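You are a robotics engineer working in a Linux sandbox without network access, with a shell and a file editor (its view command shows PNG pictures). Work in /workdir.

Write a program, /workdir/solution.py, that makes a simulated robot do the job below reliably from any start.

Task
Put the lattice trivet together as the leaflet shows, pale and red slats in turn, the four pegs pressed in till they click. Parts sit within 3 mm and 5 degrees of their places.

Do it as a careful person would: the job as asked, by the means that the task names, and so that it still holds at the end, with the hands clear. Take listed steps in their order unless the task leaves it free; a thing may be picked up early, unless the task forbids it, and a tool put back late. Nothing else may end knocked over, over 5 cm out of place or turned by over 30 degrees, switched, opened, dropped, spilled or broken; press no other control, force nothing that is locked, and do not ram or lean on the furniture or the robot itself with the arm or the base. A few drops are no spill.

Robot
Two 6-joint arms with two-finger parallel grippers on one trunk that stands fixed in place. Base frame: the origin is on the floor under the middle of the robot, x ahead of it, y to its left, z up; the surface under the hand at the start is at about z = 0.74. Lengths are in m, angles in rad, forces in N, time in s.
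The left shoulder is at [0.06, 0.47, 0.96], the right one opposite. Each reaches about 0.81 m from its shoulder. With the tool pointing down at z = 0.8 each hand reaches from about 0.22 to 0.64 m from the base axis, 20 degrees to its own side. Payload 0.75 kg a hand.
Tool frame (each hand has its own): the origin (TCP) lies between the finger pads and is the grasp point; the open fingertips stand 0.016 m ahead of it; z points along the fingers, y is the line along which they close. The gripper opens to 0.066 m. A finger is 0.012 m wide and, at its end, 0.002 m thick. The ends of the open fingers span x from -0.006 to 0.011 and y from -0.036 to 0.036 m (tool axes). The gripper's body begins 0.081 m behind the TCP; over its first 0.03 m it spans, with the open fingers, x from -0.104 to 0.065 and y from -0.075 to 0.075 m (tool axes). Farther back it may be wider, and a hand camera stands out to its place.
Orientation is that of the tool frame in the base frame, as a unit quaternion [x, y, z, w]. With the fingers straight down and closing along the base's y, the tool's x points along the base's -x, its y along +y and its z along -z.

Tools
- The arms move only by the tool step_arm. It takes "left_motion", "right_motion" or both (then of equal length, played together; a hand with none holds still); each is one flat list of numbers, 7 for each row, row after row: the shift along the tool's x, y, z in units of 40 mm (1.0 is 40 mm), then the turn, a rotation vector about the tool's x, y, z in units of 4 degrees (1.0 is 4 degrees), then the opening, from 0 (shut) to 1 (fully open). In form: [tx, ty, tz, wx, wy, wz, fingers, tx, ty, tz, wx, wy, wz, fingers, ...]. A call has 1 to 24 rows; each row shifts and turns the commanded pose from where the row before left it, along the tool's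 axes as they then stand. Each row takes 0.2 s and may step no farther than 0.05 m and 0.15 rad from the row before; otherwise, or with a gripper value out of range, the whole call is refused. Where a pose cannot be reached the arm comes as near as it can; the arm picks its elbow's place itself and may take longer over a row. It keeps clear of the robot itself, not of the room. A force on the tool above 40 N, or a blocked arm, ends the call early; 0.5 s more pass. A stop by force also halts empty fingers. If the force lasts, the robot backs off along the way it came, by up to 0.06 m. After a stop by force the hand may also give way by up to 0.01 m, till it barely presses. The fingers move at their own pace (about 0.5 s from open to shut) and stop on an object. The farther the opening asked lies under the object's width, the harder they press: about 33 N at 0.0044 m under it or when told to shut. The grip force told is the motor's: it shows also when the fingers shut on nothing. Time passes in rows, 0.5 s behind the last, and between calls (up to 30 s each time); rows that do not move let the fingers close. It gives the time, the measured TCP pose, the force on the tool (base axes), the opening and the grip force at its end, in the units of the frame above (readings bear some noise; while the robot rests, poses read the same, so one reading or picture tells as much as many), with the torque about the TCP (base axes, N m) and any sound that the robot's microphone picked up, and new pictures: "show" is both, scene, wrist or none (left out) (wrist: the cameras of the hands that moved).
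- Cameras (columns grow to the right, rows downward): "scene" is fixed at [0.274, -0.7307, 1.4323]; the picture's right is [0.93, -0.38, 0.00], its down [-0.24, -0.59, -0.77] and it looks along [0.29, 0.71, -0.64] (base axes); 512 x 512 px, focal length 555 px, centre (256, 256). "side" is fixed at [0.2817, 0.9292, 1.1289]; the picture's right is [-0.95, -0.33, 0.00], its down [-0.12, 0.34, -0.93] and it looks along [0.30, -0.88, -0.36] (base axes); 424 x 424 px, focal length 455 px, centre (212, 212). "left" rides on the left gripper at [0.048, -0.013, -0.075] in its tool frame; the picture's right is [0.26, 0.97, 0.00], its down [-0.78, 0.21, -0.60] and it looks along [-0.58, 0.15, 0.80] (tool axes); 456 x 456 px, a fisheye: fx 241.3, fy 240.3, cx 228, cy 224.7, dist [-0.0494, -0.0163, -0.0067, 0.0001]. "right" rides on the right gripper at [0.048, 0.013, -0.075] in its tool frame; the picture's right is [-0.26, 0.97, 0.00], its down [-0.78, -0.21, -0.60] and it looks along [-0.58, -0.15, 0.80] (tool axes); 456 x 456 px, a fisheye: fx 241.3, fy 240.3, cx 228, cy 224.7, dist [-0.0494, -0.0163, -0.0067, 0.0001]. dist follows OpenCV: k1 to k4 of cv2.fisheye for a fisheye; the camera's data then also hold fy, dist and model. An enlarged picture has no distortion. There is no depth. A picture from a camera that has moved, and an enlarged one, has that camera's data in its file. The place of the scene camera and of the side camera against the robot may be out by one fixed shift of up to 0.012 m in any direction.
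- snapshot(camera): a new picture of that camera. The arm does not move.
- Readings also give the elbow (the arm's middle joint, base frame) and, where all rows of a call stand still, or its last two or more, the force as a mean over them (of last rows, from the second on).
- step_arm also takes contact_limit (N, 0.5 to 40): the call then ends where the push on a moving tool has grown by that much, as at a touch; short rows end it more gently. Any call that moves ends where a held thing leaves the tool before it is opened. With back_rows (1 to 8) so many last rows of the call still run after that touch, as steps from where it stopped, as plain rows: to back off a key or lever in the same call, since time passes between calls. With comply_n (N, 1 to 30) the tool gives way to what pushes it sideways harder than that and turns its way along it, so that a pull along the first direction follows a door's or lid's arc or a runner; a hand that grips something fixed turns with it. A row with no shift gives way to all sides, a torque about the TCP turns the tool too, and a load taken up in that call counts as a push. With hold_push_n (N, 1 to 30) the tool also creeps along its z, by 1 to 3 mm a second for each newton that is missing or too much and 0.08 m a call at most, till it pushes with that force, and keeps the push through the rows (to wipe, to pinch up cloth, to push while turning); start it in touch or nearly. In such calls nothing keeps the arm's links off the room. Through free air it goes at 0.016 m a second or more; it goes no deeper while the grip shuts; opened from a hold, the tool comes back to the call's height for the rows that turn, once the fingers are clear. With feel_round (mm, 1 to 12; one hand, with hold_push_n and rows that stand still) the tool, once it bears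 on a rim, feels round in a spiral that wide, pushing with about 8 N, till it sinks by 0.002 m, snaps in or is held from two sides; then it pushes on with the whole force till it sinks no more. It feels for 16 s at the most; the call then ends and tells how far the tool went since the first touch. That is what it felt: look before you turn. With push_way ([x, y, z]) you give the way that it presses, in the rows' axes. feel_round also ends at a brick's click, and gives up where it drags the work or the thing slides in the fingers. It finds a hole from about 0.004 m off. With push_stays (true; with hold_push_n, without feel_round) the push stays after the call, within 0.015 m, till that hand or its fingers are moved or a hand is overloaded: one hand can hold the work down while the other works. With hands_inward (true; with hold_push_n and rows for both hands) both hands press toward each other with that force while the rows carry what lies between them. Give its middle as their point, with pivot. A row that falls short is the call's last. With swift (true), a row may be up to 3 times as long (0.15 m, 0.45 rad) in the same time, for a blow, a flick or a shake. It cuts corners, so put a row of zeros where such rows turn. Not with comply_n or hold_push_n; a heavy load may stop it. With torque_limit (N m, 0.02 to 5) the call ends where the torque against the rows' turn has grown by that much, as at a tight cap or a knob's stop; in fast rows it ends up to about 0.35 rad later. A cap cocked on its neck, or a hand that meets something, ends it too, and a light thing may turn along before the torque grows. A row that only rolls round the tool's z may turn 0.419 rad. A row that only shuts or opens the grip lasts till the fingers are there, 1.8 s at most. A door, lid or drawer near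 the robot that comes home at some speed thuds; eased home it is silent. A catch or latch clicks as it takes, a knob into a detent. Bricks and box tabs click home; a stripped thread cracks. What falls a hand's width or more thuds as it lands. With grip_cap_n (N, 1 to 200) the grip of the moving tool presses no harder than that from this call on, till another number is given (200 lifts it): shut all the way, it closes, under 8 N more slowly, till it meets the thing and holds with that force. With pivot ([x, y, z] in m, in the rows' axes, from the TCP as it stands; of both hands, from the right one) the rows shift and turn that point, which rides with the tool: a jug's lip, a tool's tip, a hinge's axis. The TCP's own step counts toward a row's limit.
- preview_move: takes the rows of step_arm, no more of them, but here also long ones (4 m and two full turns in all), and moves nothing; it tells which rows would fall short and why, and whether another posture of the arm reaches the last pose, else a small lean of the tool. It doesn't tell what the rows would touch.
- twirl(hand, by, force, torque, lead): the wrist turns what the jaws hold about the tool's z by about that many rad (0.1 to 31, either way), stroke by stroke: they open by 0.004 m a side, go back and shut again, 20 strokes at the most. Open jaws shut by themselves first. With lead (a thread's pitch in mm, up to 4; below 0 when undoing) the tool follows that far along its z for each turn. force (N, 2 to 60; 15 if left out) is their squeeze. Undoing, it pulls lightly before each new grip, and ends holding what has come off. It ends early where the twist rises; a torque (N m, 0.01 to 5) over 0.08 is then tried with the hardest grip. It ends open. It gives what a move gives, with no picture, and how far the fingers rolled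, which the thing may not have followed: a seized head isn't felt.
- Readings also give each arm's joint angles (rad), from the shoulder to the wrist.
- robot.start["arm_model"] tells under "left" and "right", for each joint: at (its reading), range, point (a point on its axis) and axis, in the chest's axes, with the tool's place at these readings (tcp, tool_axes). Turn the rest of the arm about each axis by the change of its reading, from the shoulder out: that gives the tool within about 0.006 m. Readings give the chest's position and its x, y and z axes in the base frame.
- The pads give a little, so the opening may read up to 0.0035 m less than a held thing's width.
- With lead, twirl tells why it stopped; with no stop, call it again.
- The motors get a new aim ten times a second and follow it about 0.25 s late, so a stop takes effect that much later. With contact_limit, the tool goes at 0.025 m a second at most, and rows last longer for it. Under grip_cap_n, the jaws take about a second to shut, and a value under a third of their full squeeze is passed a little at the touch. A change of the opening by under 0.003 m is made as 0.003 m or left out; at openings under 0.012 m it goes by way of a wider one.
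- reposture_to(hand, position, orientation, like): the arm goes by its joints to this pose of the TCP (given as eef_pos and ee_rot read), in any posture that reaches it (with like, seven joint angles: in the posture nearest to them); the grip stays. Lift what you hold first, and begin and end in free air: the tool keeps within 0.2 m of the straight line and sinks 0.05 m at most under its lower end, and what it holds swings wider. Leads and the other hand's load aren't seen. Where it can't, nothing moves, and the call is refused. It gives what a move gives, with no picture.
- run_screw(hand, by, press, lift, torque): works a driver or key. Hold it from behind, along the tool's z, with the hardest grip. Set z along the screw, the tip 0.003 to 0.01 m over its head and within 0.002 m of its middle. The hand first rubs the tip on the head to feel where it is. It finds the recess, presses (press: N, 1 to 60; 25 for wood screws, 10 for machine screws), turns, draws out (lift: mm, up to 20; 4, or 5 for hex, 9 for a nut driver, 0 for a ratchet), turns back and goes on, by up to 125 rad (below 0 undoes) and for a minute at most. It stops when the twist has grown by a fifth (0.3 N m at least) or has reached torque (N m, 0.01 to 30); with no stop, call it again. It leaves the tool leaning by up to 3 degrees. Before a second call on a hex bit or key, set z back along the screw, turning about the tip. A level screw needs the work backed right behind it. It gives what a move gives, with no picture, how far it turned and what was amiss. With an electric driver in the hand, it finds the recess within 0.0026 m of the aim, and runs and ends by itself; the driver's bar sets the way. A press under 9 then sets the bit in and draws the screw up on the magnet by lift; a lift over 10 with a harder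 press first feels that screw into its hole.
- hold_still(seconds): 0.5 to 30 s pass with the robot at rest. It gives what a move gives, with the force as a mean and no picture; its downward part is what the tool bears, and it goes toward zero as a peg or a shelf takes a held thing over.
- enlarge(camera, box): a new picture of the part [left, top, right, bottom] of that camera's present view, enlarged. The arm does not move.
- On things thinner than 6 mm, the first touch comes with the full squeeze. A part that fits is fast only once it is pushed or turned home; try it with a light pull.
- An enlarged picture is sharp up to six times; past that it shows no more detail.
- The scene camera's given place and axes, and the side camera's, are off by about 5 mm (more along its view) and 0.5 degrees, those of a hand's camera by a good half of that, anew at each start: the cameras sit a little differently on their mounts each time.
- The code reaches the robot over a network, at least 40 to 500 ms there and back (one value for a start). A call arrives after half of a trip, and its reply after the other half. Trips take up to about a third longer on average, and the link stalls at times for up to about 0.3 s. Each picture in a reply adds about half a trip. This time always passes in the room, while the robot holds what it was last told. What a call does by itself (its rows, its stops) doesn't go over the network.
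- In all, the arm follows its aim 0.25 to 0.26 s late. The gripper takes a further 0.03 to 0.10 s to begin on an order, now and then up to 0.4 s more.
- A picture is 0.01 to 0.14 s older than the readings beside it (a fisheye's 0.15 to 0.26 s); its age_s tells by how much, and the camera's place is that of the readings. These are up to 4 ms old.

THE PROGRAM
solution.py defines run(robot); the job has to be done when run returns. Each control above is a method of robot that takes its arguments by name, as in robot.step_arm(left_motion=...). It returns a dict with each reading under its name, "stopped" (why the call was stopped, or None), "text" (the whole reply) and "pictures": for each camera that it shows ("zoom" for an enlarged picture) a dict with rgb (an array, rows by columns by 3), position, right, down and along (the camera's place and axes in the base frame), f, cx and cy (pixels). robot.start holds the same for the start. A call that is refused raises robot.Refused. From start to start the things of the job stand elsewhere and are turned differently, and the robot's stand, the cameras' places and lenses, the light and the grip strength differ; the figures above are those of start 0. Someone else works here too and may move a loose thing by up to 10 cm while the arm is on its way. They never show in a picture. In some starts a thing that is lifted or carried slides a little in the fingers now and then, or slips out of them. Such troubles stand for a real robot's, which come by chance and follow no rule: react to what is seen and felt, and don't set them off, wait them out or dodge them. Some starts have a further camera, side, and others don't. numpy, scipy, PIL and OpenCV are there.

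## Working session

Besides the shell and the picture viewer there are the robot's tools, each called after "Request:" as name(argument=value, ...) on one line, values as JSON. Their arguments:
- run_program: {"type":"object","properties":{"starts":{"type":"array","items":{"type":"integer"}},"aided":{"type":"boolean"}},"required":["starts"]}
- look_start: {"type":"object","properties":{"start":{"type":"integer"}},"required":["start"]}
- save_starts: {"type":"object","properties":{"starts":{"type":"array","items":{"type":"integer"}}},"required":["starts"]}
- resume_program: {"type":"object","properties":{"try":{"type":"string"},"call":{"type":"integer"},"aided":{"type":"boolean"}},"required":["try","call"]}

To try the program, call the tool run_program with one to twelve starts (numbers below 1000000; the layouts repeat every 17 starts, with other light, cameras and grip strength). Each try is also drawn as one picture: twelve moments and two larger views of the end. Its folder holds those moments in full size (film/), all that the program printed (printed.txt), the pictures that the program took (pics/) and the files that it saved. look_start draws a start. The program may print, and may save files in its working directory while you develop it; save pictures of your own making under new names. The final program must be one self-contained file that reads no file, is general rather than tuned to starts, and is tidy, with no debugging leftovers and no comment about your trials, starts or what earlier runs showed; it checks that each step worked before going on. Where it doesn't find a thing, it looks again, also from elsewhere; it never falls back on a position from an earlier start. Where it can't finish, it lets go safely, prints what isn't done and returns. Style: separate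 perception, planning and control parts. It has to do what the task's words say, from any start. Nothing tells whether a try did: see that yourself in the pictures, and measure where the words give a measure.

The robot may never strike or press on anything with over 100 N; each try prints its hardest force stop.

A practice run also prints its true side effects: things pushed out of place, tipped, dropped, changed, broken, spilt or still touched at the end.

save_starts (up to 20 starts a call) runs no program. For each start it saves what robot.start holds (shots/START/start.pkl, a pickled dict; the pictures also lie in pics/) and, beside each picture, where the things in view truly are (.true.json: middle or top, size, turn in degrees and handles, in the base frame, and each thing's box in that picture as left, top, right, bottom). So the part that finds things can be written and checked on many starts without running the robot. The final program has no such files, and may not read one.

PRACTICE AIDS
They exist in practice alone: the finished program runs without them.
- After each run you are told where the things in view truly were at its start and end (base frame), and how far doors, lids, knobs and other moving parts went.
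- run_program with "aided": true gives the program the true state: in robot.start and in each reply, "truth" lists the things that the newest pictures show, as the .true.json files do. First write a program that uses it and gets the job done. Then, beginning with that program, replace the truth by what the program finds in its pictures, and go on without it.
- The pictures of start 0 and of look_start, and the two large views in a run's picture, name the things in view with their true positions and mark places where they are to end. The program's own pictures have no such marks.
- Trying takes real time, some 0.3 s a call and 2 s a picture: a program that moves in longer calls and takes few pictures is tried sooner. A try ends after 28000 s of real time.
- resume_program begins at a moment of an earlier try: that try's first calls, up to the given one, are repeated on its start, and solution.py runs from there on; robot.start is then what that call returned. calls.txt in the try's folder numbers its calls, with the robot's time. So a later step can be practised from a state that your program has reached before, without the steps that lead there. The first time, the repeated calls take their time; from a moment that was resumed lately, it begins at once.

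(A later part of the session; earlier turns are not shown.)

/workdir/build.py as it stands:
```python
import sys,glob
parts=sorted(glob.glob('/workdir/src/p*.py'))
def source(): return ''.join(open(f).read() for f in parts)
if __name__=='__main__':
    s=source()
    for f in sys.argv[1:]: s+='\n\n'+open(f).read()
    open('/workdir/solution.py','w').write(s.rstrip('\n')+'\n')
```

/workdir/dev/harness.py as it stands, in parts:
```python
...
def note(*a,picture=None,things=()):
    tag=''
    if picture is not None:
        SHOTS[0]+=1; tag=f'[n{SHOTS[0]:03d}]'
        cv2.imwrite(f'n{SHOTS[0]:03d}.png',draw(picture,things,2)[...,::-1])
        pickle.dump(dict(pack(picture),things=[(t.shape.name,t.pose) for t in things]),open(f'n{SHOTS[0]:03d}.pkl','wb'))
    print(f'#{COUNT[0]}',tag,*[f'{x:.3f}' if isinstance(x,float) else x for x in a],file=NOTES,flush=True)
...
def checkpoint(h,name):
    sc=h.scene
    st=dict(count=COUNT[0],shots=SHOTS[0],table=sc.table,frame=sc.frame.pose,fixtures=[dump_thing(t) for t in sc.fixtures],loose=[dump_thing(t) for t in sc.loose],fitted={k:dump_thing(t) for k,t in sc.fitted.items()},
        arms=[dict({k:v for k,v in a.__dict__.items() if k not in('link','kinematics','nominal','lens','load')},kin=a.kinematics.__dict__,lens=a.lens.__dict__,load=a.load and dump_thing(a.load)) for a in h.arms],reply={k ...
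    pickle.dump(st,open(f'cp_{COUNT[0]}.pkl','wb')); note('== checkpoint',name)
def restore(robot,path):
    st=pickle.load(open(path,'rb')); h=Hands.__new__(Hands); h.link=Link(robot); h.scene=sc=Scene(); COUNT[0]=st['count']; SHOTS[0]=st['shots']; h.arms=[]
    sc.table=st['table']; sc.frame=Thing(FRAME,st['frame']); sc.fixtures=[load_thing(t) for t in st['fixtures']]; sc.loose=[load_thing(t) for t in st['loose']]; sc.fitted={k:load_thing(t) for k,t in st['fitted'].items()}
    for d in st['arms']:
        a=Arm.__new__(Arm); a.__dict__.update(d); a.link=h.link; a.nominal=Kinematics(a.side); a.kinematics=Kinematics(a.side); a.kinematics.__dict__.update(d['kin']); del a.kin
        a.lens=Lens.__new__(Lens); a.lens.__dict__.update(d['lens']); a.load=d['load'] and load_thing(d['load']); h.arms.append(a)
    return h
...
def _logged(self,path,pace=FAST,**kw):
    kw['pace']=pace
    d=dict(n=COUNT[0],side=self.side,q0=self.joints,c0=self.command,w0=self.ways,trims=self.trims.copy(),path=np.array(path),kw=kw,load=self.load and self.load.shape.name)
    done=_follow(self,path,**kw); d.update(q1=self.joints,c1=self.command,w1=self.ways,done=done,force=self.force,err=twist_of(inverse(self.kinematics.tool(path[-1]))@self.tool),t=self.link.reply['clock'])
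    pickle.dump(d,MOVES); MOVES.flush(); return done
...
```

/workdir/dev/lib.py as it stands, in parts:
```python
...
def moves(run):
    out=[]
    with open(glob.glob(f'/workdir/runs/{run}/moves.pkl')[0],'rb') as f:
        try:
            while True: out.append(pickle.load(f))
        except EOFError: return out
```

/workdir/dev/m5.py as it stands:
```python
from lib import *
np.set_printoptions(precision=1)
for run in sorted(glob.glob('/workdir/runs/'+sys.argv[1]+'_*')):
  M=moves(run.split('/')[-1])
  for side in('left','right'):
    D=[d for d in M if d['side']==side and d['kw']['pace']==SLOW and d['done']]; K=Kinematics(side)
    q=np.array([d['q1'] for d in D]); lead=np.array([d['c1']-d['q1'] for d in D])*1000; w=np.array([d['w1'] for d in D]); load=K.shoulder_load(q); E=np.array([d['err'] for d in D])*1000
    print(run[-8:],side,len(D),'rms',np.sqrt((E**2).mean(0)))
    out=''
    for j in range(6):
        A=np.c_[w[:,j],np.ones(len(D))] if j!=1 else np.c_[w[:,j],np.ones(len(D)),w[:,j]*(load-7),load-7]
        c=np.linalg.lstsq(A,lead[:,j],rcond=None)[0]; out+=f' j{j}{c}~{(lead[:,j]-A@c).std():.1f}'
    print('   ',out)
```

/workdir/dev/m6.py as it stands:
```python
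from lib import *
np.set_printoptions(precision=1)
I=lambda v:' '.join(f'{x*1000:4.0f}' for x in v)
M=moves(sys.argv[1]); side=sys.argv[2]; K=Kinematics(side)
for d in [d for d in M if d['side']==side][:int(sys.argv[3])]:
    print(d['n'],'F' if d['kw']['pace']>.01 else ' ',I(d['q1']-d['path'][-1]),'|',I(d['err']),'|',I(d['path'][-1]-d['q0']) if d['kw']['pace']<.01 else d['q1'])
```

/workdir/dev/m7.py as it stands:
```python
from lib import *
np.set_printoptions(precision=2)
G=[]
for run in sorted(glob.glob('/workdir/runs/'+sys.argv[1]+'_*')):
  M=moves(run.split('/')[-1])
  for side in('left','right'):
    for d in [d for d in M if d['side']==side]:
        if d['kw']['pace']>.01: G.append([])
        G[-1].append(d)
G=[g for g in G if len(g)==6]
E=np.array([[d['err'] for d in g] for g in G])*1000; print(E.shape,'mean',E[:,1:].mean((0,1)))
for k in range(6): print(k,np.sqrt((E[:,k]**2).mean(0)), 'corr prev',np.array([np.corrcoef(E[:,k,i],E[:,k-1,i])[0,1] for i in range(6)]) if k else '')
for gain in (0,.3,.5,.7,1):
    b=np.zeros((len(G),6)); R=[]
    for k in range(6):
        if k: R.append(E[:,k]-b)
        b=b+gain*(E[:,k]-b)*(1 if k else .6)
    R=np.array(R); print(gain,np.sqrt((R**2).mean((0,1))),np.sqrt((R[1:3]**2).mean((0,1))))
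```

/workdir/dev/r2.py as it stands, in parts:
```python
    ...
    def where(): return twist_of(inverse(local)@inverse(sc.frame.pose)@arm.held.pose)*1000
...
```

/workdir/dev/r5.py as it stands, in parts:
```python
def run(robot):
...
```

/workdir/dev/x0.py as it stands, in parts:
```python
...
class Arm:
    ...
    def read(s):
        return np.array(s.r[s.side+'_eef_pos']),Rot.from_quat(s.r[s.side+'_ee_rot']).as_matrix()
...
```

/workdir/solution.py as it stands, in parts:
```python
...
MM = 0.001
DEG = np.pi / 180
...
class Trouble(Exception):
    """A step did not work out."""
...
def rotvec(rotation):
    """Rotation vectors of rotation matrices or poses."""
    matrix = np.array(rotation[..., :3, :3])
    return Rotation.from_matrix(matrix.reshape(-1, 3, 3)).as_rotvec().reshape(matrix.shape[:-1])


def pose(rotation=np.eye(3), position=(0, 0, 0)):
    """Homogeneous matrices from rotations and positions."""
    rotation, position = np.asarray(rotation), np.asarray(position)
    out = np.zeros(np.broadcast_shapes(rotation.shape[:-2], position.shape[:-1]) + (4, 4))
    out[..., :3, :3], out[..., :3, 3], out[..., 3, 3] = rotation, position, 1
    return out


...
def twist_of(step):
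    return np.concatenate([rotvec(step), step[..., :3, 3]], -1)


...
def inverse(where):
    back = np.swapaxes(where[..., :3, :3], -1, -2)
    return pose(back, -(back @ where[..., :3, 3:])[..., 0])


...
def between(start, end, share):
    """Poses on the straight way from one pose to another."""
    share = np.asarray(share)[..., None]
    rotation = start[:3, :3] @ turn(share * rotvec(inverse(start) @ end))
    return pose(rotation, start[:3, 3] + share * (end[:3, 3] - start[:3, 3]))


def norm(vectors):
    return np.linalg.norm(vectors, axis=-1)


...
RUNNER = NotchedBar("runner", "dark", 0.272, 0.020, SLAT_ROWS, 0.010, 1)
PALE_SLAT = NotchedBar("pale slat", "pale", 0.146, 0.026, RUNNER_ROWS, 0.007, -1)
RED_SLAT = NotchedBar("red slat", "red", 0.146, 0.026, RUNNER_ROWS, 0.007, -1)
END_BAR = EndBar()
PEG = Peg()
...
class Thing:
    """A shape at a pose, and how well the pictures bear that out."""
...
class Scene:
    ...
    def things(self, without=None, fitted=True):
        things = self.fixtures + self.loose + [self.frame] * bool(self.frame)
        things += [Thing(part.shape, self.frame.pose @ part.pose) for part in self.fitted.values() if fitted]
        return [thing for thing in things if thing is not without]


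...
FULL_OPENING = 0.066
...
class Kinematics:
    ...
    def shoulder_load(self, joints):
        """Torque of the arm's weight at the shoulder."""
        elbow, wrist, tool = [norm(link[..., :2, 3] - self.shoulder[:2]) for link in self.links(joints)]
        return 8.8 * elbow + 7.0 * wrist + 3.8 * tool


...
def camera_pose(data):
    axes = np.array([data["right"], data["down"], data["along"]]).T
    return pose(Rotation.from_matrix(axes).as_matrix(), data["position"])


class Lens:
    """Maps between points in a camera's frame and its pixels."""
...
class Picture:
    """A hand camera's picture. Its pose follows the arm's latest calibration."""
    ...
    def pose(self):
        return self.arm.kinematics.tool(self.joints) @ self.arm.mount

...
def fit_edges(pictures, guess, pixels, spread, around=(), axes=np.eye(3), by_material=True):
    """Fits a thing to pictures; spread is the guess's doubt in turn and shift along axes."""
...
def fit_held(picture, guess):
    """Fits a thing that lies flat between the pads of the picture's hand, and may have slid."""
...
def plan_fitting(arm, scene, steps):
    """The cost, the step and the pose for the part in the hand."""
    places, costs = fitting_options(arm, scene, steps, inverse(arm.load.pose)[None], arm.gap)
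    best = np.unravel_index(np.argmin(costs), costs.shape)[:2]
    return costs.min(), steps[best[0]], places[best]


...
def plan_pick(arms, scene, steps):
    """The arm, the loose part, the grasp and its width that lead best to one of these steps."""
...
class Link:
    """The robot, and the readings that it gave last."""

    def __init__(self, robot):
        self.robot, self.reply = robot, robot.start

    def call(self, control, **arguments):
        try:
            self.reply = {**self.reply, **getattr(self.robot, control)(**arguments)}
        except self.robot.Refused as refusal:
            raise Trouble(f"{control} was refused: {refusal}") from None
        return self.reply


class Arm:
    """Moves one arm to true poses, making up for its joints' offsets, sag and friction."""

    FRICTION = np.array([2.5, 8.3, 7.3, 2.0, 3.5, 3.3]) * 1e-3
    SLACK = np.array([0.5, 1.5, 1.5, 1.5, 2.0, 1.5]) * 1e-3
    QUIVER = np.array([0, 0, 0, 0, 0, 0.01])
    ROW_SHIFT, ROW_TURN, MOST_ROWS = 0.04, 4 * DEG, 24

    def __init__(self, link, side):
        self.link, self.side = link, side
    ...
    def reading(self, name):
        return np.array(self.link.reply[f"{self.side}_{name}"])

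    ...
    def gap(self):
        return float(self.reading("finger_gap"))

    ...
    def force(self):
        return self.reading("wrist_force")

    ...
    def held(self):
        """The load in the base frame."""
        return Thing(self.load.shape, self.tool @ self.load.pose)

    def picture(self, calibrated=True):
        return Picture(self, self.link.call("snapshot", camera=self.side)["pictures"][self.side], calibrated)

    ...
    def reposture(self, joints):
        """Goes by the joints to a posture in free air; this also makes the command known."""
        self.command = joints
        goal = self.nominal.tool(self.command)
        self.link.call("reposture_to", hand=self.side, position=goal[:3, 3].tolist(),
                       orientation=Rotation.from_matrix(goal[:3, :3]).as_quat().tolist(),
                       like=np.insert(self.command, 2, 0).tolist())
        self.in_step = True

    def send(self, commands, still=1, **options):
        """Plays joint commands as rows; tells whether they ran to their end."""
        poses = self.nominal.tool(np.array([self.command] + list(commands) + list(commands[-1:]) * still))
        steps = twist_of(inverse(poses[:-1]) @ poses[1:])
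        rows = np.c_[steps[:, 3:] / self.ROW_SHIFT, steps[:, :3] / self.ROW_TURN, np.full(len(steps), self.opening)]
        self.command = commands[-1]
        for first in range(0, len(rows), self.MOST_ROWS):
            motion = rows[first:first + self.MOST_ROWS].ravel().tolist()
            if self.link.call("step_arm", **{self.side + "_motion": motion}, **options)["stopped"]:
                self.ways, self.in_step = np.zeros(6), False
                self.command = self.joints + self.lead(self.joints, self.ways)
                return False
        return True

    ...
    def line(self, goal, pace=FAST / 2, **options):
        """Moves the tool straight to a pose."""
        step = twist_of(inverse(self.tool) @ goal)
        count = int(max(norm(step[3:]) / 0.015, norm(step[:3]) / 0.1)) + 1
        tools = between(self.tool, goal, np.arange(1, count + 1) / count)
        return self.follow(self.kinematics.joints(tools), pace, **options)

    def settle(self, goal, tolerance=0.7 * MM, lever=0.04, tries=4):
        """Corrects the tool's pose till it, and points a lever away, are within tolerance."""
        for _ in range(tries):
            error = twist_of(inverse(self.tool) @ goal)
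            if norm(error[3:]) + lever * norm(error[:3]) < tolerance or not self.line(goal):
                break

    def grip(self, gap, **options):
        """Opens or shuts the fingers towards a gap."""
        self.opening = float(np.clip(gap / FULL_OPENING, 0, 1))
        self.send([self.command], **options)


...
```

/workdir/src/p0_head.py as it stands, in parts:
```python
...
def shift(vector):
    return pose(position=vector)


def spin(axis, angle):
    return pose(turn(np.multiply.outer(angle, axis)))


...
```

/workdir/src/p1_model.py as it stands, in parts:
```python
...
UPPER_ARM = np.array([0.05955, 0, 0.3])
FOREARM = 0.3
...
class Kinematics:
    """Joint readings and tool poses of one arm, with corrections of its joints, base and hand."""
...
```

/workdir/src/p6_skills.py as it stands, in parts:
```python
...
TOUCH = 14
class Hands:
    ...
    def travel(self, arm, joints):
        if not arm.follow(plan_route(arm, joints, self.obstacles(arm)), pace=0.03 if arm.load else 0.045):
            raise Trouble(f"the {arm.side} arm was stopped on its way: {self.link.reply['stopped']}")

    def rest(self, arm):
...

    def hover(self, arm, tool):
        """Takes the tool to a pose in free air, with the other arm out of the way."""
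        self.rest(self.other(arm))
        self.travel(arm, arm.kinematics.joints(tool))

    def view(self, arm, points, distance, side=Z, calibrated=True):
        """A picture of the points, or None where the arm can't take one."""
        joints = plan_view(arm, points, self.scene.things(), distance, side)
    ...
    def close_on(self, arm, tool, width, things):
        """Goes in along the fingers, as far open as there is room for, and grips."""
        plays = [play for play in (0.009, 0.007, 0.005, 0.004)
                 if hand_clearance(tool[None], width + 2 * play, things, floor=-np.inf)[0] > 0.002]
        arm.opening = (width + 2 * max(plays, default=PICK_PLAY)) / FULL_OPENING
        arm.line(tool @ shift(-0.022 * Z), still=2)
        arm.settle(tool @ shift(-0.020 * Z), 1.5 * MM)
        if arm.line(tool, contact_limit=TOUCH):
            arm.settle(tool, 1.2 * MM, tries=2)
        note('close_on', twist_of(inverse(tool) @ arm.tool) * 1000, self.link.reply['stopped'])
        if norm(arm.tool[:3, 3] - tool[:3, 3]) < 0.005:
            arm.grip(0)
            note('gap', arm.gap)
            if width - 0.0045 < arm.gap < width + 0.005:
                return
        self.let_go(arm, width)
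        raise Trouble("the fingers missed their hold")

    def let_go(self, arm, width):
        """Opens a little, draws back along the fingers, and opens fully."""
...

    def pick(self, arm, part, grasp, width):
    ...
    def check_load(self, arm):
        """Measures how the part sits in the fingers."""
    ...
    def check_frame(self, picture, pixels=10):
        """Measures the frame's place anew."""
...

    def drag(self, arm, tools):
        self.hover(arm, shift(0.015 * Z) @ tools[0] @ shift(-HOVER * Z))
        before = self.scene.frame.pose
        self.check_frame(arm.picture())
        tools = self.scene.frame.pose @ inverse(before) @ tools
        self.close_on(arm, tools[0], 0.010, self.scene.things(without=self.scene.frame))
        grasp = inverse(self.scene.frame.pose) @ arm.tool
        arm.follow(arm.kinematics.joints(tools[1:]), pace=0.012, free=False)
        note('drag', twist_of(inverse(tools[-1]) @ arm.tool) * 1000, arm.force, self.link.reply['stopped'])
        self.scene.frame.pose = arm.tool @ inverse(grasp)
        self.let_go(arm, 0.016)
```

Request:
run_program(starts=[9])

```text
start 9: the program ran to its end; ended at 805 s after 212 calls; force stops 0; side effects: none; picture: runs/026_start9/film.png
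truly, at the start (base frame, m): trivet frame middle [0.548, 0.012, 0.752], turned 166.0 degrees; long dark runner middle [0.585, 0.201, 0.76], turned 0.0 degrees; long dark runner middle [0.585, 0.245, 0.76], turned 0.0 degrees; long dark runner middle [0.585, 0.289, 0.76], turned 0.0 degrees; pale slat middle [0.524, -0.183, 0.763], turned -8.0 degrees; red slat middle [0.598, -0.295, 0.763], turned -92.0 degrees; pale slat middle [0.5, -0.321, 0.763], turned 78.0 degrees; red slat middle [0.641, -0.315, 0.763], turned 77.0 degrees; pale slat middle [0.552, -0.293, 0.763], turned -92.0 degrees; end bar middle [0.6, 0.339, 0.756], turned -90.0 degrees; end bar middle [0.763, -0.334, 0.755], turned 112.0 degrees; brass peg middle [0.443, 0.445, 0.747], turned 62.0 degrees; brass peg middle [0.57, 0.395, 0.77], turned 90.0 degrees; brass peg middle [0.637, 0.442, 0.747], turned -146.0 degrees; brass peg middle [0.773, 0.397, 0.752], turned -45.0 degrees; runner board middle [0.6, 0.297, 0.759], turned -90.0 degrees
truly, at the end (base frame, m): trivet frame middle [0.548, 0.012, 0.752], turned 166.0 degrees; long dark runner middle [0.585, 0.201, 0.76], turned 0.0 degrees; long dark runner middle [0.585, 0.245, 0.76], turned 0.0 degrees; long dark runner middle [0.585, 0.289, 0.76], turned 0.0 degrees; pale slat middle [0.524, -0.183, 0.763], turned -8.0 degrees; red slat middle [0.598, -0.295, 0.763], turned -92.0 degrees; pale slat middle [0.5, -0.321, 0.763], turned 78.0 degrees; red slat middle [0.641, -0.315, 0.763], turned 77.0 degrees; pale slat middle [0.552, -0.293, 0.763], turned -92.0 degrees; end bar middle [0.6, 0.339, 0.756], turned -90.0 degrees; end bar middle [0.763, -0.334, 0.755], turned 112.0 degrees; brass peg middle [0.443, 0.445, 0.747], turned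 62.0 degrees; brass peg middle [0.57, 0.395, 0.77], turned 90.0 degrees; brass peg middle [0.637, 0.442, 0.747], turned -146.0 degrees; brass peg middle [0.773, 0.397, 0.752], turned -45.0 degrees; slat board middle [0.595, -0.295, 0.745], turned -92.0 degrees
```

```bash
cd /workdir/dev; python3 m5.py 026; python3 m7.py 026; python3 m6.py 026_start9 left 24
```

```text
6_start9 left 70 rms [6.4 7.3 4.8 2.1 1.9 2.4]
     j0[2.2 4. ]~3.4 j1[ 18.2 -22.    0.9  -4.5]~5.0 j2[ 4.7 -4.2]~7.3 j3[3.8 3. ]~9.0 j4[  2.  -10.1]~7.6 j5[2.3 2.2]~7.7
6_start9 right 70 rms [3.9 5.2 3.9 1.2 1.3 1.9]
     j0[1.5 0.7]~3.4 j1[ 18.3 -26.7   1.6  -2.9]~1.9 j2[ 6.5 -3.3]~2.7 j3[ 1.8 -6.9]~10.6 j4[ 2.  -1.3]~3.5 j5[1.4 7.7]~11.7
(28, 6, 6) mean [-0.04  4.71  0.58  0.87  0.48  0.84]
0 [5.06 6.1  4.18 1.8  1.65 1.92] corr prev 
1 [5.49 7.42 4.3  1.82 1.5  2.38] corr prev [0.67 0.54 0.43 0.76 0.65 0.73]
2 [6.05 6.39 4.44 1.67 1.75 2.27] corr prev [0.76 0.54 0.21 0.63 0.77 0.77]
3 [4.79 5.34 4.84 1.66 1.58 1.98] corr prev [0.9  0.58 0.12 0.68 0.66 0.86]
4 [4.46 5.2  4.15 1.16 1.32 1.99] corr prev [0.81 0.41 0.39 0.75 0.52 0.88]
5 [5.53 7.12 4.14 2.09 1.8  2.38] corr prev [0.71 0.66 0.34 0.63 0.59 0.64]
0 [5.3  6.36 4.38 1.71 1.6  2.21] [5.46 5.89 4.64 1.67 1.67 2.13]
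0.3 [3.67 4.29 4.04 1.22 1.15 1.64] [3.68 3.61 4.47 1.14 1.21 1.26]
0.5 [3.46 4.   4.19 1.17 1.12 1.59] [3.28 3.23 4.71 1.06 1.14 1.03]
0.7 [3.49 4.01 4.47 1.18 1.16 1.63] [3.3  3.4  5.09 1.09 1.17 1.02]
1 [3.74 4.29 5.1  1.26 1.29 1.75] [3.73 4.01 5.83 1.23 1.31 1.21]
2 F   -1    2    6   -3   -2    1 |    4    5   -2    2   -2    2 | [ 0.   0.7  1.2  0.4  0.9 -1.5]
3      1    5    3   -5    2    2 |    9    6    1    2   -3    3 |    7   24   18   15  -46  -16
4      1    5    3   -2    0   -3 |    8    4    3    2   -3    3 |   -5    4   36   22  -44  -30
5      1    2    4   -1   -2    0 |    3    3   -0    1   -2    2 |   15   30  -15    5  -28    9
6     -0    1   -4    1    4   -4 |    1   -1    4   -0    0   -1 |   -3  -32  -56  -25   80   38
8      0    7    1    0    2   -8 |   10    2    6    2   -3    4 |  -20   38    3   18  -32  -38
10 F   -3    3   -3    7    2  -11 |    7    1    6   -0   -0    0 | [ 0.6  0.6  1.3 -0.   1.2 -0.1]
11      1    6   10    1   -2    1 |    3   13    0    3   -1    6 |    4   40   -1   -7  -41   14
13      1    3   -0    1    0   -1 |    1    3    2    0   -1    1 |   -2  -13   57   -1  -57   -0
14     -1    8   -8    0    1   -3 |    0    1    2   -1    1    2 |   15   41  -25   -1  -19   18
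15     -1    0   -7   -3    4   -2 |   -3   -2    2   -1    1   -2 |   -9  -25  -70    1   94  -10
17      0    1    3    2   -6   -0 |    2   -2   -0   -0   -1    1 |   12  -25  123    2  -95   16
18 F   -4    3   -3    1    1   -8 |    1   -0    4    1    2    1 | [ 0.2  0.6  1.3 -0.   1.3 -0.9]
19     -1   12   -8   -1    8   -2 |    9    9    2    1    0    4 |   13   25   24   -1  -50   19
21     -2   10   -9   -0    7  -14 |    7    6   12    1    1    3 |  -12    8   26    1  -47   -9
22      0   10  -10   -4    8    2 |    3    8   -0    0    1    2 |   11  -22   85   -1  -71   26
23     -2   11  -13    3    9   -5 |    6    1    2   -1    1    2 |  -11  -22  -77    6   91  -17
24     -1   13  -15    0   10   -3 |    7    6    2   -0    1    3 |   19   10   49   -4  -64   24
26 F   -6    6   -9   -0   16   -9 |  -10    4    4   -2    1    0 | [0.4 0.4 1.8 0.4 0.6 1. ]
27     -5    4   -5    4   13  -10 |   -9    7    2   -1    2    1 |   17   27   36   28  -74  -17
28     -4    5   -5   -3   16   -1 |  -13    6   -0   -1    2    1 |   -7   27   14   36  -46  -44
29     -5    4   -9    3   14  -16 |   -5    6   10   -1   -0    0 |    9   40  -11   24  -43  -19
30     -1    1   -4   -6   12    5 |   -9    3   -0   -0    1   -0 |    9  -91   36  -55   40   78
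32     -3    5   -8    8   13  -12 |   -5    9    3    0   -0    1 |    4   65  -27   30  -45  -30
```

```bash
cd /workdir/dev; cat > m10.py <<'EOF'
from lib import *
np.set_printoptions(precision=1)
def axes(K,q):
    F=K.base; out=[]; s=K.sign
    for j,(ax,sg,after) in enumerate(((Z,s,0*Z),(Y,1,UPPER_ARM),(Y,1,FOREARM*Z),(Z,s,0*Z),(Y,1,0*Z),(Z,s,0*Z))):
        out.append((F[:3,:3]@ax*sg,F[:3,3])); F=F@spin(ax,sg*q[j])@shift(after)
    return out,F
def feats(side,q,j):
    K=Kinematics(side); A,F=axes(K,q); a,o=A[j]; tq=lambda r:a@np.cross(r,-Z)
    return [tq(F[:3,i]) for i in range(3)]+([tq(F[:3,3]-A[2][1])] if j in(1,2) else [])+([tq(A[2][1]-A[1][1])] if j==1 else [])
for pat in sys.argv[1:]:
    D=[d for run in sorted(glob.glob(f'/workdir/runs/{pat}_*')) for d in moves(run.split('/')[-1]) if d['kw']['pace']<.01]
    lead=np.array([d['c1']-d['q1'] for d in D])*1000; w=np.array([d['w1'] for d in D]); print(pat,len(D))
    for j in range(6):
        A=np.c_[np.array([feats(d['side'],d['q1'],j) for d in D]),np.ones(len(D)),w[:,j]]
        c=np.linalg.solve(A.T@A+1e-3*np.eye(A.shape[1]),A.T@lead[:,j]); print('  j',j,c,'res',(lead[:,j]-A@c).std().round(1))
EOF
python3 m10.py 023 024 026
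```

```text
023 378
  j 0 [ 0.   0.   0.  -0.5  2.9] res 4.0
  j 1 [  5.2   0.3   3.2  89.5 -76.5 -28.3  19.4] res 7.1
  j 2 [ -4.8   0.6  -1.1 -45.3   1.3   6.5] res 6.2
  j 3 [  1.   -4.6 -14.3   0.4   3.7] res 10.9
  j 4 [  1.3  -0.1 -10.   -0.2   2.9] res 7.8
  j 5 [-4.9  1.3 -0.  -1.7  5. ] res 12.8
024 180
  j 0 [ 0.   0.   0.  -0.1  2.4] res 2.2
  j 1 [ -0.8  -0.1   0.9   9.4 -58.4 -15.5  18.6] res 3.7
  j 2 [  0.9   0.3  -4.6 -26.3   2.3   6.3] res 4.6
  j 3 [  0.1   0.5 -11.6  -0.3   1.9] res 6.5
  j 4 [ 0.  -0.  -3.6 -0.2  2.9] res 5.0
  j 5 [ 4.7 -6.1 -0.   1.   2.8] res 7.7
026 140
  j 0 [0.  0.  0.  2.4 2. ] res 3.8
  j 1 [  1.9  -0.7  -2.2  62.7 -86.4 -21.2  17.7] res 5.4
  j 2 [  1.8   0.4  -1.8 -60.8  12.8   5.2] res 5.3
  j 3 [  4.    4.6 -19.7  -1.8   2.1] res 9.8
  j 4 [-1.9  1.9  3.2 -7.5  1.9] res 7.2
  j 5 [ -5.2 -13.4   0.    4.    1.9] res 9.6
```

```bash
cd /workdir; cat > src/p5_arm.py <<'EOF'
# =============================================================================
# Control: one arm
# =============================================================================

FAST, SLOW = 0.04, 0.002


class Link:
    """The robot, and the readings that it gave last."""

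    def __init__(self, robot):
        self.robot, self.reply = robot, robot.start

    def call(self, control, **arguments):
        try:
            self.reply = {**self.reply, **getattr(self.robot, control)(**arguments)}
        except self.robot.Refused as refusal:
            raise Trouble(f"{control} was refused: {refusal}") from None
        return self.reply


class Arm:
    """Moves one arm to true poses, making up for its joints' offsets, sag and friction."""

    FRICTION = np.array([2.4, 5.8, 6.3, 2.2, 2.9, 2.8]) * 1e-3
    SLACK = np.array([0.5, 1.5, 1.5, 1.5, 2.0, 1.5]) * 1e-3
    ROW_SHIFT, ROW_TURN, MOST_ROWS = 0.04, 4 * DEG, 24

    def __init__(self, link, side):
        self.link, self.side = link, side
        self.nominal = self.kinematics = Kinematics(side)
        self.lens = Lens(link.reply["pictures"][side])
        self.mount = inverse(self.read_tool) @ camera_pose(link.reply["pictures"][side])
        self.command = self.joints
        self.ways, self.trim = np.zeros((2, 6))
        self.opening = 1.0
        self.load = None

    def reading(self, name):
        return np.array(self.link.reply[f"{self.side}_{name}"])

    @property
    def read_tool(self):
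        return pose(Rotation.from_quat(self.reading("ee_rot")).as_matrix(), self.reading("eef_pos"))

    @property
    def joints(self):
        return self.nominal.joints(self.read_tool)

    @property
    def tool(self):
        return self.kinematics.tool(self.joints)

    @property
    def gap(self):
        return float(self.reading("finger_gap"))

    @property
    def force(self):
        return self.reading("wrist_force")

    @property
    def held(self):
        """The load in the base frame."""
        return Thing(self.load.shape, self.tool @ self.load.pose)

    def picture(self, calibrated=True):
        return Picture(self, self.link.call("snapshot", camera=self.side)["pictures"][self.side], calibrated)

    def lead(self, joints):
        """How far the command has to be ahead of joints that move in their present ways."""
        load = self.kinematics.shoulder_load(joints)
        sag = np.array([0, 0.002 + 0.0032 * load, 0.0055, 0, 0, 0])
        return self.ways * (self.FRICTION + [0, 0.002 * load, 0, 0, 0, 0]) - sag + self.trim

    def reposture(self, command):
        """Goes by the joints to a posture in free air; this also makes the command known."""
        goal = self.nominal.tool(command)
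        self.link.call("reposture_to", hand=self.side, position=goal[:3, 3].tolist(),
                       orientation=Rotation.from_matrix(goal[:3, :3]).as_quat().tolist(),
                       like=np.insert(command, 2, 0).tolist())
        self.command, self.trim = command, np.zeros(6)

    def lose_track(self):
        """Takes the command to lie where the arm has come to rest."""
        self.ways, self.trim = np.zeros((2, 6))
        self.command = self.joints + self.lead(self.joints)

    def send(self, commands, still=1, **options):
        """Plays joint commands as rows; tells whether they ran to their end."""
        poses = self.nominal.tool(np.array([self.command] + list(commands) + list(commands[-1:]) * still))
        steps = twist_of(inverse(poses[:-1]) @ poses[1:])
        rows = np.c_[steps[:, 3:] / self.ROW_SHIFT, steps[:, :3] / self.ROW_TURN, np.full(len(steps), self.opening)]
        self.command = commands[-1]
        for batch in np.array_split(rows, -(-len(rows) // self.MOST_ROWS)):
            if self.link.call("step_arm", **{self.side + "_motion": batch.ravel().tolist()}, **options)["stopped"]:
                self.lose_track()
                return False
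        return True

    def rows_between(self, start, end, pace):
        """Joint commands from start to end that move the tool by at most pace each."""
        tools = self.nominal.tool(np.linspace(start, end, 9))
        steps = twist_of(inverse(tools[:-1]) @ tools[1:])
        count = 8 * max(norm(steps[:, 3:]).max() / pace, norm(steps[:, :3]).max() / min(0.135, 6 * pace))
        return list(np.linspace(start, end, int(count) + 2)[1:])

    def follow(self, path, pace=FAST, **options):
        """Moves through true joint postures."""
        joints, commands = self.joints, [self.command]
        for goal in path:
            moving = np.abs(goal - joints) > np.where((goal - joints) * self.ways > 0, 0, self.SLACK)
            self.ways = np.where(moving, np.sign(goal - joints), self.ways)
            commands += self.rows_between(commands[-1], joints + self.lead(joints), max(pace, 2 * SLOW))[:-1]
            joints = np.where(moving, goal, joints)
            commands += self.rows_between(commands[-1], joints + self.lead(joints), pace)
        return self.send(commands[1:], **options)

    def line(self, goal, pace=FAST / 2, **options):
        """Moves the tool straight to a pose."""
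        step = twist_of(inverse(self.tool) @ goal)
        count = int(max(norm(step[3:]) / 0.015, norm(step[:3]) / 0.1)) + 1
        tools = between(self.tool, goal, np.arange(1, count + 1) / count)
        return self.follow(self.kinematics.joints(tools), pace, **options)

    def ease(self, goal, **options):
        """Moves slowly through free air to a pose, and learns from how far it misses."""
        done = self.line(goal, SLOW, **options)
        self.trim += 0.6 * done * np.clip(self.kinematics.joints(goal) - self.joints, -0.02, 0.02)
        return done

    def slide(self, offsets, pace=SLOW, **options):
        """Shifts the command through these offsets in the base frame, without turning it."""
        commands = [self.command]
        for target in self.kinematics.joints(shift(offsets) @ self.kinematics.tool(self.command)):
            commands += self.rows_between(commands[-1], target, pace)
        return self.send(commands[1:], **options)

    def grip(self, gap, **options):
        """Opens or shuts the fingers towards a gap."""
        self.opening = float(np.clip(gap / FULL_OPENING, 0, 1))
        self.send([self.command], **options)


EOF
python3 - <<'EOF'
p='/workdir/src/p6_skills.py'; s=open(p).read()
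s=s.replace('''        self.travel(arm, arm.kinematics.joints(tool))

''','''        self.travel(arm, arm.kinematics.joints(tool))
        arm.reposture(arm.command - arm.trim)

''')
s=s.replace('''        arm.line(tool @ shift(-0.022 * Z), still=2)
        arm.settle(tool @ shift(-0.020 * Z), 1.5 * MM)
        if arm.line(tool, contact_limit=TOUCH):
            arm.settle(tool, 1.2 * MM, tries=2)
''','''        arm.line(tool @ shift(-0.030 * Z))
        arm.ease(tool @ shift(-0.018 * Z))
        arm.line(tool, SLOW, contact_limit=TOUCH)
''')
s=s.replace("pace=0.012, free=False","pace=0.012")
open(p,'w').write(s)
p='/workdir/dev/harness.py'; s=open(p).read()
s=s.replace("trims=self.trims.copy()","trim=self.trim.copy()").replace("h.arms.append(a)","a.trim=getattr(a,'trim',np.zeros(6)); h.arms.append(a)")
open(p,'w').write(s)
EOF
cat > dev/r4.py <<'EOF'
ENTRIES={
 RUNNER:(2.2,[(2.5,0,29),(2.5,0,25),(2.5,1.5,23.5),(2.5,-1.5,21.5),(2.5,0,20),(-3,0,18),(-3,0,15),(-3,1.5,13.5),(-3,-1.5,11.5),(-1,0,10)]),
 PALE_SLAT:(0,[(0,0,20),(0,0,17),(1,1,15),(-1,-1,13),(1,-1,11),(-1,1,9),(1,1,7),(0,0,5)]),
 END_BAR:(0,[(0,0,6),(0,0,3)]),
 PEG:(0,[(0,0,21),(0,0,19),(1,0,17),(0,1,16),(-1,0,15),(0,-1,14),(0,0,12),(1,0,7),(0,1,5),(-1,0,4),(0,-1,3),(0,0,2)])}
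ENTRIES[RED_SLAT]=ENTRIES[PALE_SLAT]
def off(f,seat):
    sy=seat@f.shape.symmetries; d=inverse(sy)@f.pose; k=np.argmin(norm(rotvec(d))); return twist_of(d[k])*1000
def fit(h,arm,steps):
    sc=h.scene; shape=arm.load.shape
    c,step,place=plan_fitting(arm,sc,steps); note('fit',shape.name,step,c,arm.side)
    local=inverse(sc.frame.pose)@place
    h.hover(arm,shift(.045*Z)@place@inverse(arm.load.pose))
    h.check_frame(h.check_load(arm)); seat=sc.frame.pose@local
    pitch,W=ENTRIES[shape]; e=-np.sign((inverse(seat)@shift(arm.kinematics.shoulder))[0,3])
    def tool(w): return seat@shift(np.array(w)*[e,1,1]*MM)@spin(Y,-e*pitch*DEG)@inverse(arm.load.pose)
    arm.ease(shift(.007*Z)@tool(W[0])); e1=off(arm.held,shift(.007*Z)@tool(W[0])@arm.load.pose)
    arm.ease(tool(W[0])); note('e0',e1,off(arm.held,tool(W[0])@arm.load.pose),arm.force)
    arm.follow(arm.kinematics.joints(np.array([tool(w) for w in W[1:]])),SLOW)
    note('in',off(arm.held,seat),arm.force)
    arm.line(tool((0,0,0 if shape is not RUNNER else 1)),SLOW,contact_limit=8)
    p=arm.picture(); f=fit_held(p,arm.held); note('down',off(arm.held,seat),'seen',off(f,seat),f.match,arm.force,picture=p,things=[f])
    width=arm.gap
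    if shape is RUNNER:
        arm.grip(.016); here=arm.tool
        arm.follow(arm.kinematics.joints(np.array([here@shift(y*Y*MM) for y in (4,-4,0)])),SLOW)
    h.let_go(arm,width)
    p=arm.picture(); sc.fitted[step]=Thing(shape,local); h.check_frame(p,4)
    seat=sc.frame.pose@sc.fitted.pop(step).pose
    f=fit_edges([p],Thing(shape,seat),4,(.05,.05,.05,.005,.005,.005),sc.things(),by_material=False)
    note('result',off(f,seat),f.match,f.seen,picture=p,things=[f])
    sc.fitted[step]=Thing(shape,local); steps.remove(step)
def run(robot):
    h=restore(robot,'/workdir/runs/012_start1/cp_72.pkl'); sc=h.scene
    for steps in ([0,1,2],[3,4,5],[6,7]):
        while steps:
            arm,part,grasp,width=plan_pick(h.arms,sc,steps); h.pick(arm,part,grasp,width)
            fit(h,arm,steps)
        checkpoint(h,'group')
EOF
python3 build.py dev/harness.py dev/truth.py dev/setup.py dev/r4.py; python3 -m py_compile solution.py
```

```text
(no output)
```

Request:
resume_program(try="012_start1", call=72, aided=true)

```text
start 1: the program crashed; ended at 449 s after 153 calls; force stops 0; side effects: none; picture: runs/027_start1/film.png
truly, at the start (base frame, m): trivet frame middle [0.539, -0.002, 0.752], turned 15.0 degrees; long dark runner middle [0.535, 0.201, 0.76], turned 0.0 degrees; long dark runner middle [0.535, 0.245, 0.76], turned 0.0 degrees; long dark runner middle [0.535, 0.289, 0.76], turned 0.0 degrees; pale slat middle [0.4, -0.278, 0.763], turned -95.0 degrees; red slat middle [0.537, -0.29, 0.763], turned -95.0 degrees; pale slat middle [0.446, -0.282, 0.763], turned -95.0 degrees; red slat middle [0.583, -0.295, 0.763], turned -95.0 degrees; pale slat middle [0.486, -0.351, 0.763], turned -80.0 degrees; end bar middle [0.55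, 0.339, 0.756], turned -90.0 degrees; end bar middle [0.655, -0.323, 0.756], turned -30.0 degrees; brass peg middle [0.414, 0.38, 0.757], turned -107.0 degrees; brass peg middle [0.52, 0.395, 0.77], turned 90.0 degrees; brass peg middle [0.555, 0.448, 0.747], turned 121.0 degrees; brass peg middle [0.697, 0.379, 0.757], turned -141.0 degrees; slat board middle [0.534, -0.29, 0.745], turned -95.0 degrees
truly, at the end (base frame, m): trivet frame middle [0.376, 0.015, 0.752], turned -44.0 degrees; long dark runner middle [0.376, 0.014, 0.755], turned -44.0 degrees; long dark runner middle [0.345, -0.018, 0.755], turned -44.0 degrees; long dark runner middle [0.408, 0.046, 0.755], turned -44.0 degrees; pale slat middle [0.438, -0.046, 0.761], turned -134.0 degrees; red slat middle [0.538, -0.301, 0.763], turned -95.0 degrees; pale slat middle [0.376, 0.014, 0.761], turned 46.0 degrees; red slat middle [0.583, -0.295, 0.763], turned -95.0 degrees; pale slat middle [0.314, 0.074, 0.761], turned -134.0 degrees; end bar middle [0.55, 0.339, 0.756], turned -90.0 degrees; end bar middle [0.655, -0.323, 0.756], turned -30.0 degrees; brass peg middle [0.414, 0.38, 0.757], turned -107.0 degrees; brass peg middle [0.52, 0.395, 0.77], turned 90.0 degrees; brass peg middle [0.555, 0.448, 0.747], turned 121.0 degrees; brass peg middle [0.697, 0.379, 0.757], turned -141.0 degrees; slat board middle [0.534, -0.29, 0.745], turned -95.0 degrees
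Traceback (most recent call last):
  File "solution.py", line 1613, in run
    arm,part,grasp,width=plan_pick(h.arms,sc,steps); h.pick(arm,part,grasp,width)
                                                     ~~~~~~^^^^^^^^^^^^^^^^^^^^^^
  File "solution.py", line 1435, in pick
    self.check_load(arm)
    ~~~~~~~~~~~~~~~^^^^^
  File "solution.py", line 1443, in check_load
    raise Trouble(f"the {arm.load.shape.name} has left the hand")
<run_path>.Trouble: the red slat has left the hand
```

```bash
cd /workdir; grep -v " gap \| frame \| reply" runs/027_start1/notes.txt | cut -c1-150
```

```text
#77 [n003] pick runner 0.901 0.732 [  6.9   4.3 -12.7   3.8  -1.8   0.7]
#80  close_on [ 1.8 -1.  -2.6 -0.9 -0.  -0.6] None
#83 [n004] load 0.851 0.535 [ 14.8 -12.5  -2.   -0.8  -0.1  -0.3] 0.011
#83  fit runner 2 0.006 left
#86 [n005] load 0.825 0.546 [ 4.4 -1.8  0.3 -0.   0.1 -0.1] 0.011
#88  e0 [ 0.2  4.1 -0.8 -0.6  0.7 -0.8] [-5.3 -4.3  0.7  0.5 -1.  -0.3] [ 0.3 -1.2  2.9]
#90  in [  6.1 -35.9   0.9  -1.    0.1   9.9] [-7.6  7.9  1.3]
#92 [n007] down [  1.7 -35.4  -1.2   0.   -0.2   1.6] seen [16.2 -2.   2.9  0.1  0.3  0.8] 0.672 [-6.1  6.1  3.2]
#98 [n009] result [ 4.   1.   1.5 -0.2 -0.7  0.2] 0.739 0.799
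#101 [n010] pick runner 0.940 0.655 [  4.4   4.4 -11.7   3.1  -1.8   0.2]
#104  close_on [-2.9  8.  -1.1  1.   0.9  0.8] None
#107 [n011] load 0.731 0.563 [ 15.5 -13.6  -0.    0.4   0.1   1.3] 0.011
#107  fit runner 1 0.006 left
#110 [n012] load 0.804 0.558 [ 4.8 -1.5 -2.6 -0.1 -0.1 -0. ] 0.011
#112  e0 [ 5.3 -1.6 -5.2 -0.   0.6 -1. ] [ 0.5  5.2 -1.  -2.  -0.1 -1.6] [-0.9  1.   2.1]
#114  in [ -4.6 -43.4   2.3  -0.7  -0.1  12.2] [-3.7  5.2  1.8]
#116 [n014] down [ -1.8 -40.1   1.9   0.7  -0.3   2.8] seen [15.9 -2.8  3.5  0.9  0.2  1.9] 0.677 [-3.7  6.7  3.3]
#123 [n016] result [ 1.9  2.3  1.7  0.5 -0.6  0.1] 0.752 0.796
#126 [n017] pick runner 0.963 0.664 [  0.1   3.5 -11.8   3.6  -1.8   0.3]
#129  close_on [ 1.   0.5  0.8 -0.2 -0.9 -0. ] None
#132 [n018] load 0.870 0.559 [ 17.2 -11.5   1.   -0.3  -0.    0.5] 0.011
#132  fit runner 0 0.011 left
#135 [n019] load 0.833 0.559 [ 5.3  0.7  0.6 -0.   0.1 -0.1] 0.011
#137  e0 [ 3.2  8.6 -1.9 -0.9 -0.2 -0.6] [ 1.  -2.8 -2.4  0.7  0.  -0.1] [ 0.7 -1.7  2.5]
#139  in [ -2.1 -46.2   2.2  -1.5   0.2  10.6] [-5.9  9.1  1.5]
#141 [n021] down [ -2.9 -44.3   1.8  -1.4   0.2   2.3] seen [ 3.8  2.1  2.2 -1.2  0.5  1.2] 0.680 [-4.1  5.5  2.3]
#148 [n023] result [-12.3   0.4   1.2   0.1  -0.5  -0.2] 0.742 0.810
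#148  == checkpoint group
#152 [n024] pick pale slat 0.941 0.653 [ 13.6   1.6 -14.3   0.9  -0.5  -0.9]
#155  close_on [ 4.8 -0.2 -4.   0.2  0.4 -0.5] None
#158 [n025] load 0.655 0.348 [-10.1  26.1   5.3  -0.6   0.2   0.8] 0.011
#158  fit pale slat 5 0.002 right
#161 [n026] load 0.681 0.359 [-11.3   4.4   1.1  -0.1   0.1  -1.1] 0.011
#163  e0 [-3.8 -2.8  2.9  0.6 -1.2 -0.3] [-2.   1.  -1.8 -0.1  0.8 -0.6] [1.3 1.4 0.9]
#165  in [ 3.6  3.1 -4.1 -0.  -0.   2.6] [2.2 2.5 1.6]
#167 [n028] down [ 5.5  2.3 -4.1 -0.4  0.   2.5] seen [  8.3 -23.3  -9.2   0.1   0.4   0.7] 0.733 [ 0.9  1.1 -0.5]
#171 [n030] result [84.4 35.4 -7.3 -0.   1.4 -3.3] 0.914 0.605
#174 [n031] pick pale slat 0.914 0.620 [-14.7   1.8 -15.8   3.2  -1.7  -1. ]
#177  close_on [ 0.7  3.2  3.8 -0.3  0.8  1.1] None
#180 [n032] load 0.878 0.369 [ 15.3 -54.5  17.2  -0.9   0.1   2. ] 0.011
#180  fit pale slat 4 0.004 right
#183 [n033] load 0.489 0.355 [ 3.3 -7.7 -0.1 -1.5  0.   0.4] 0.011
#185  e0 [ 1.9 -3.7  3.8  0.4  0.6 -0.6] [ 0.9 -1.2 -5.3  1.3 -0.2 -0. ] [-5.8 -9.9  0.8]
#187  in [-1.2 -0.3  5.   0.1 -0.2  7.6] [ 5.2  9.1 -2.3]
#189 [n035] down [-2.1 -2.2  7.6  0.  -0.3  6.2] seen [-2.  13.   5.2 -0.2 -0.4  5.5] 0.802 [3.3 4.6 0.1]
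#193 [n037] result [-72.2  -4.8   5.9   1.7  -2.5  -2.9] 0.894 0.533
#196 [n038] pick pale slat 0.919 0.629 [ 8.4 -6.6 -5.4 -2.8 -1.1 -2. ]
#199  close_on [-2.8  0.1 -0.5  0.5  0.4 -0.1] None
#202 [n039] load 0.595 0.356 [-9.5  8.8  5.2  3.5  0.3  1.2] 0.011
#202  fit pale slat 3 0.011 right
#206 [n040] load 0.420 0.357 [-11.7   0.2  -4.   -0.3   0.3  -1.1] 0.011
#208  e0 [-1.9  3.9 -2.8 -0.8 -1.2  0.4] [ 1.8  0.4  4.6  1.3  0.3 -1.2] [0.  2.8 1.6]
#210  in [ 2.1 -3.9  2.5 -0.2  0.9  4.1] [0.4 2.  2.3]
#212 [n042] down [ 2.2 -3.9  2.4 -0.2  0.7  0.4] seen [  6.2 -27.3  -4.4   0.2   1.2  -0.9] 0.602 [0.4 0.9 1.4]
#216 [n044] result [33.6 35.1  2.2 -1.4  1.6 -3.8] 0.745 0.525
#216  == checkpoint group
#219 [n045] pick red slat 0.884 0.655 [  1.3   2.9 -11.3   2.3   0.1  -0.8]
#222  close_on [-7.   3.2 -7.5  0.3  0.2 -0.7] None
#225 [n046] load 0.518 0.300 [ 34.2 -88.1 -27.3   7.7  -0.3  -4.6] 0.000
```

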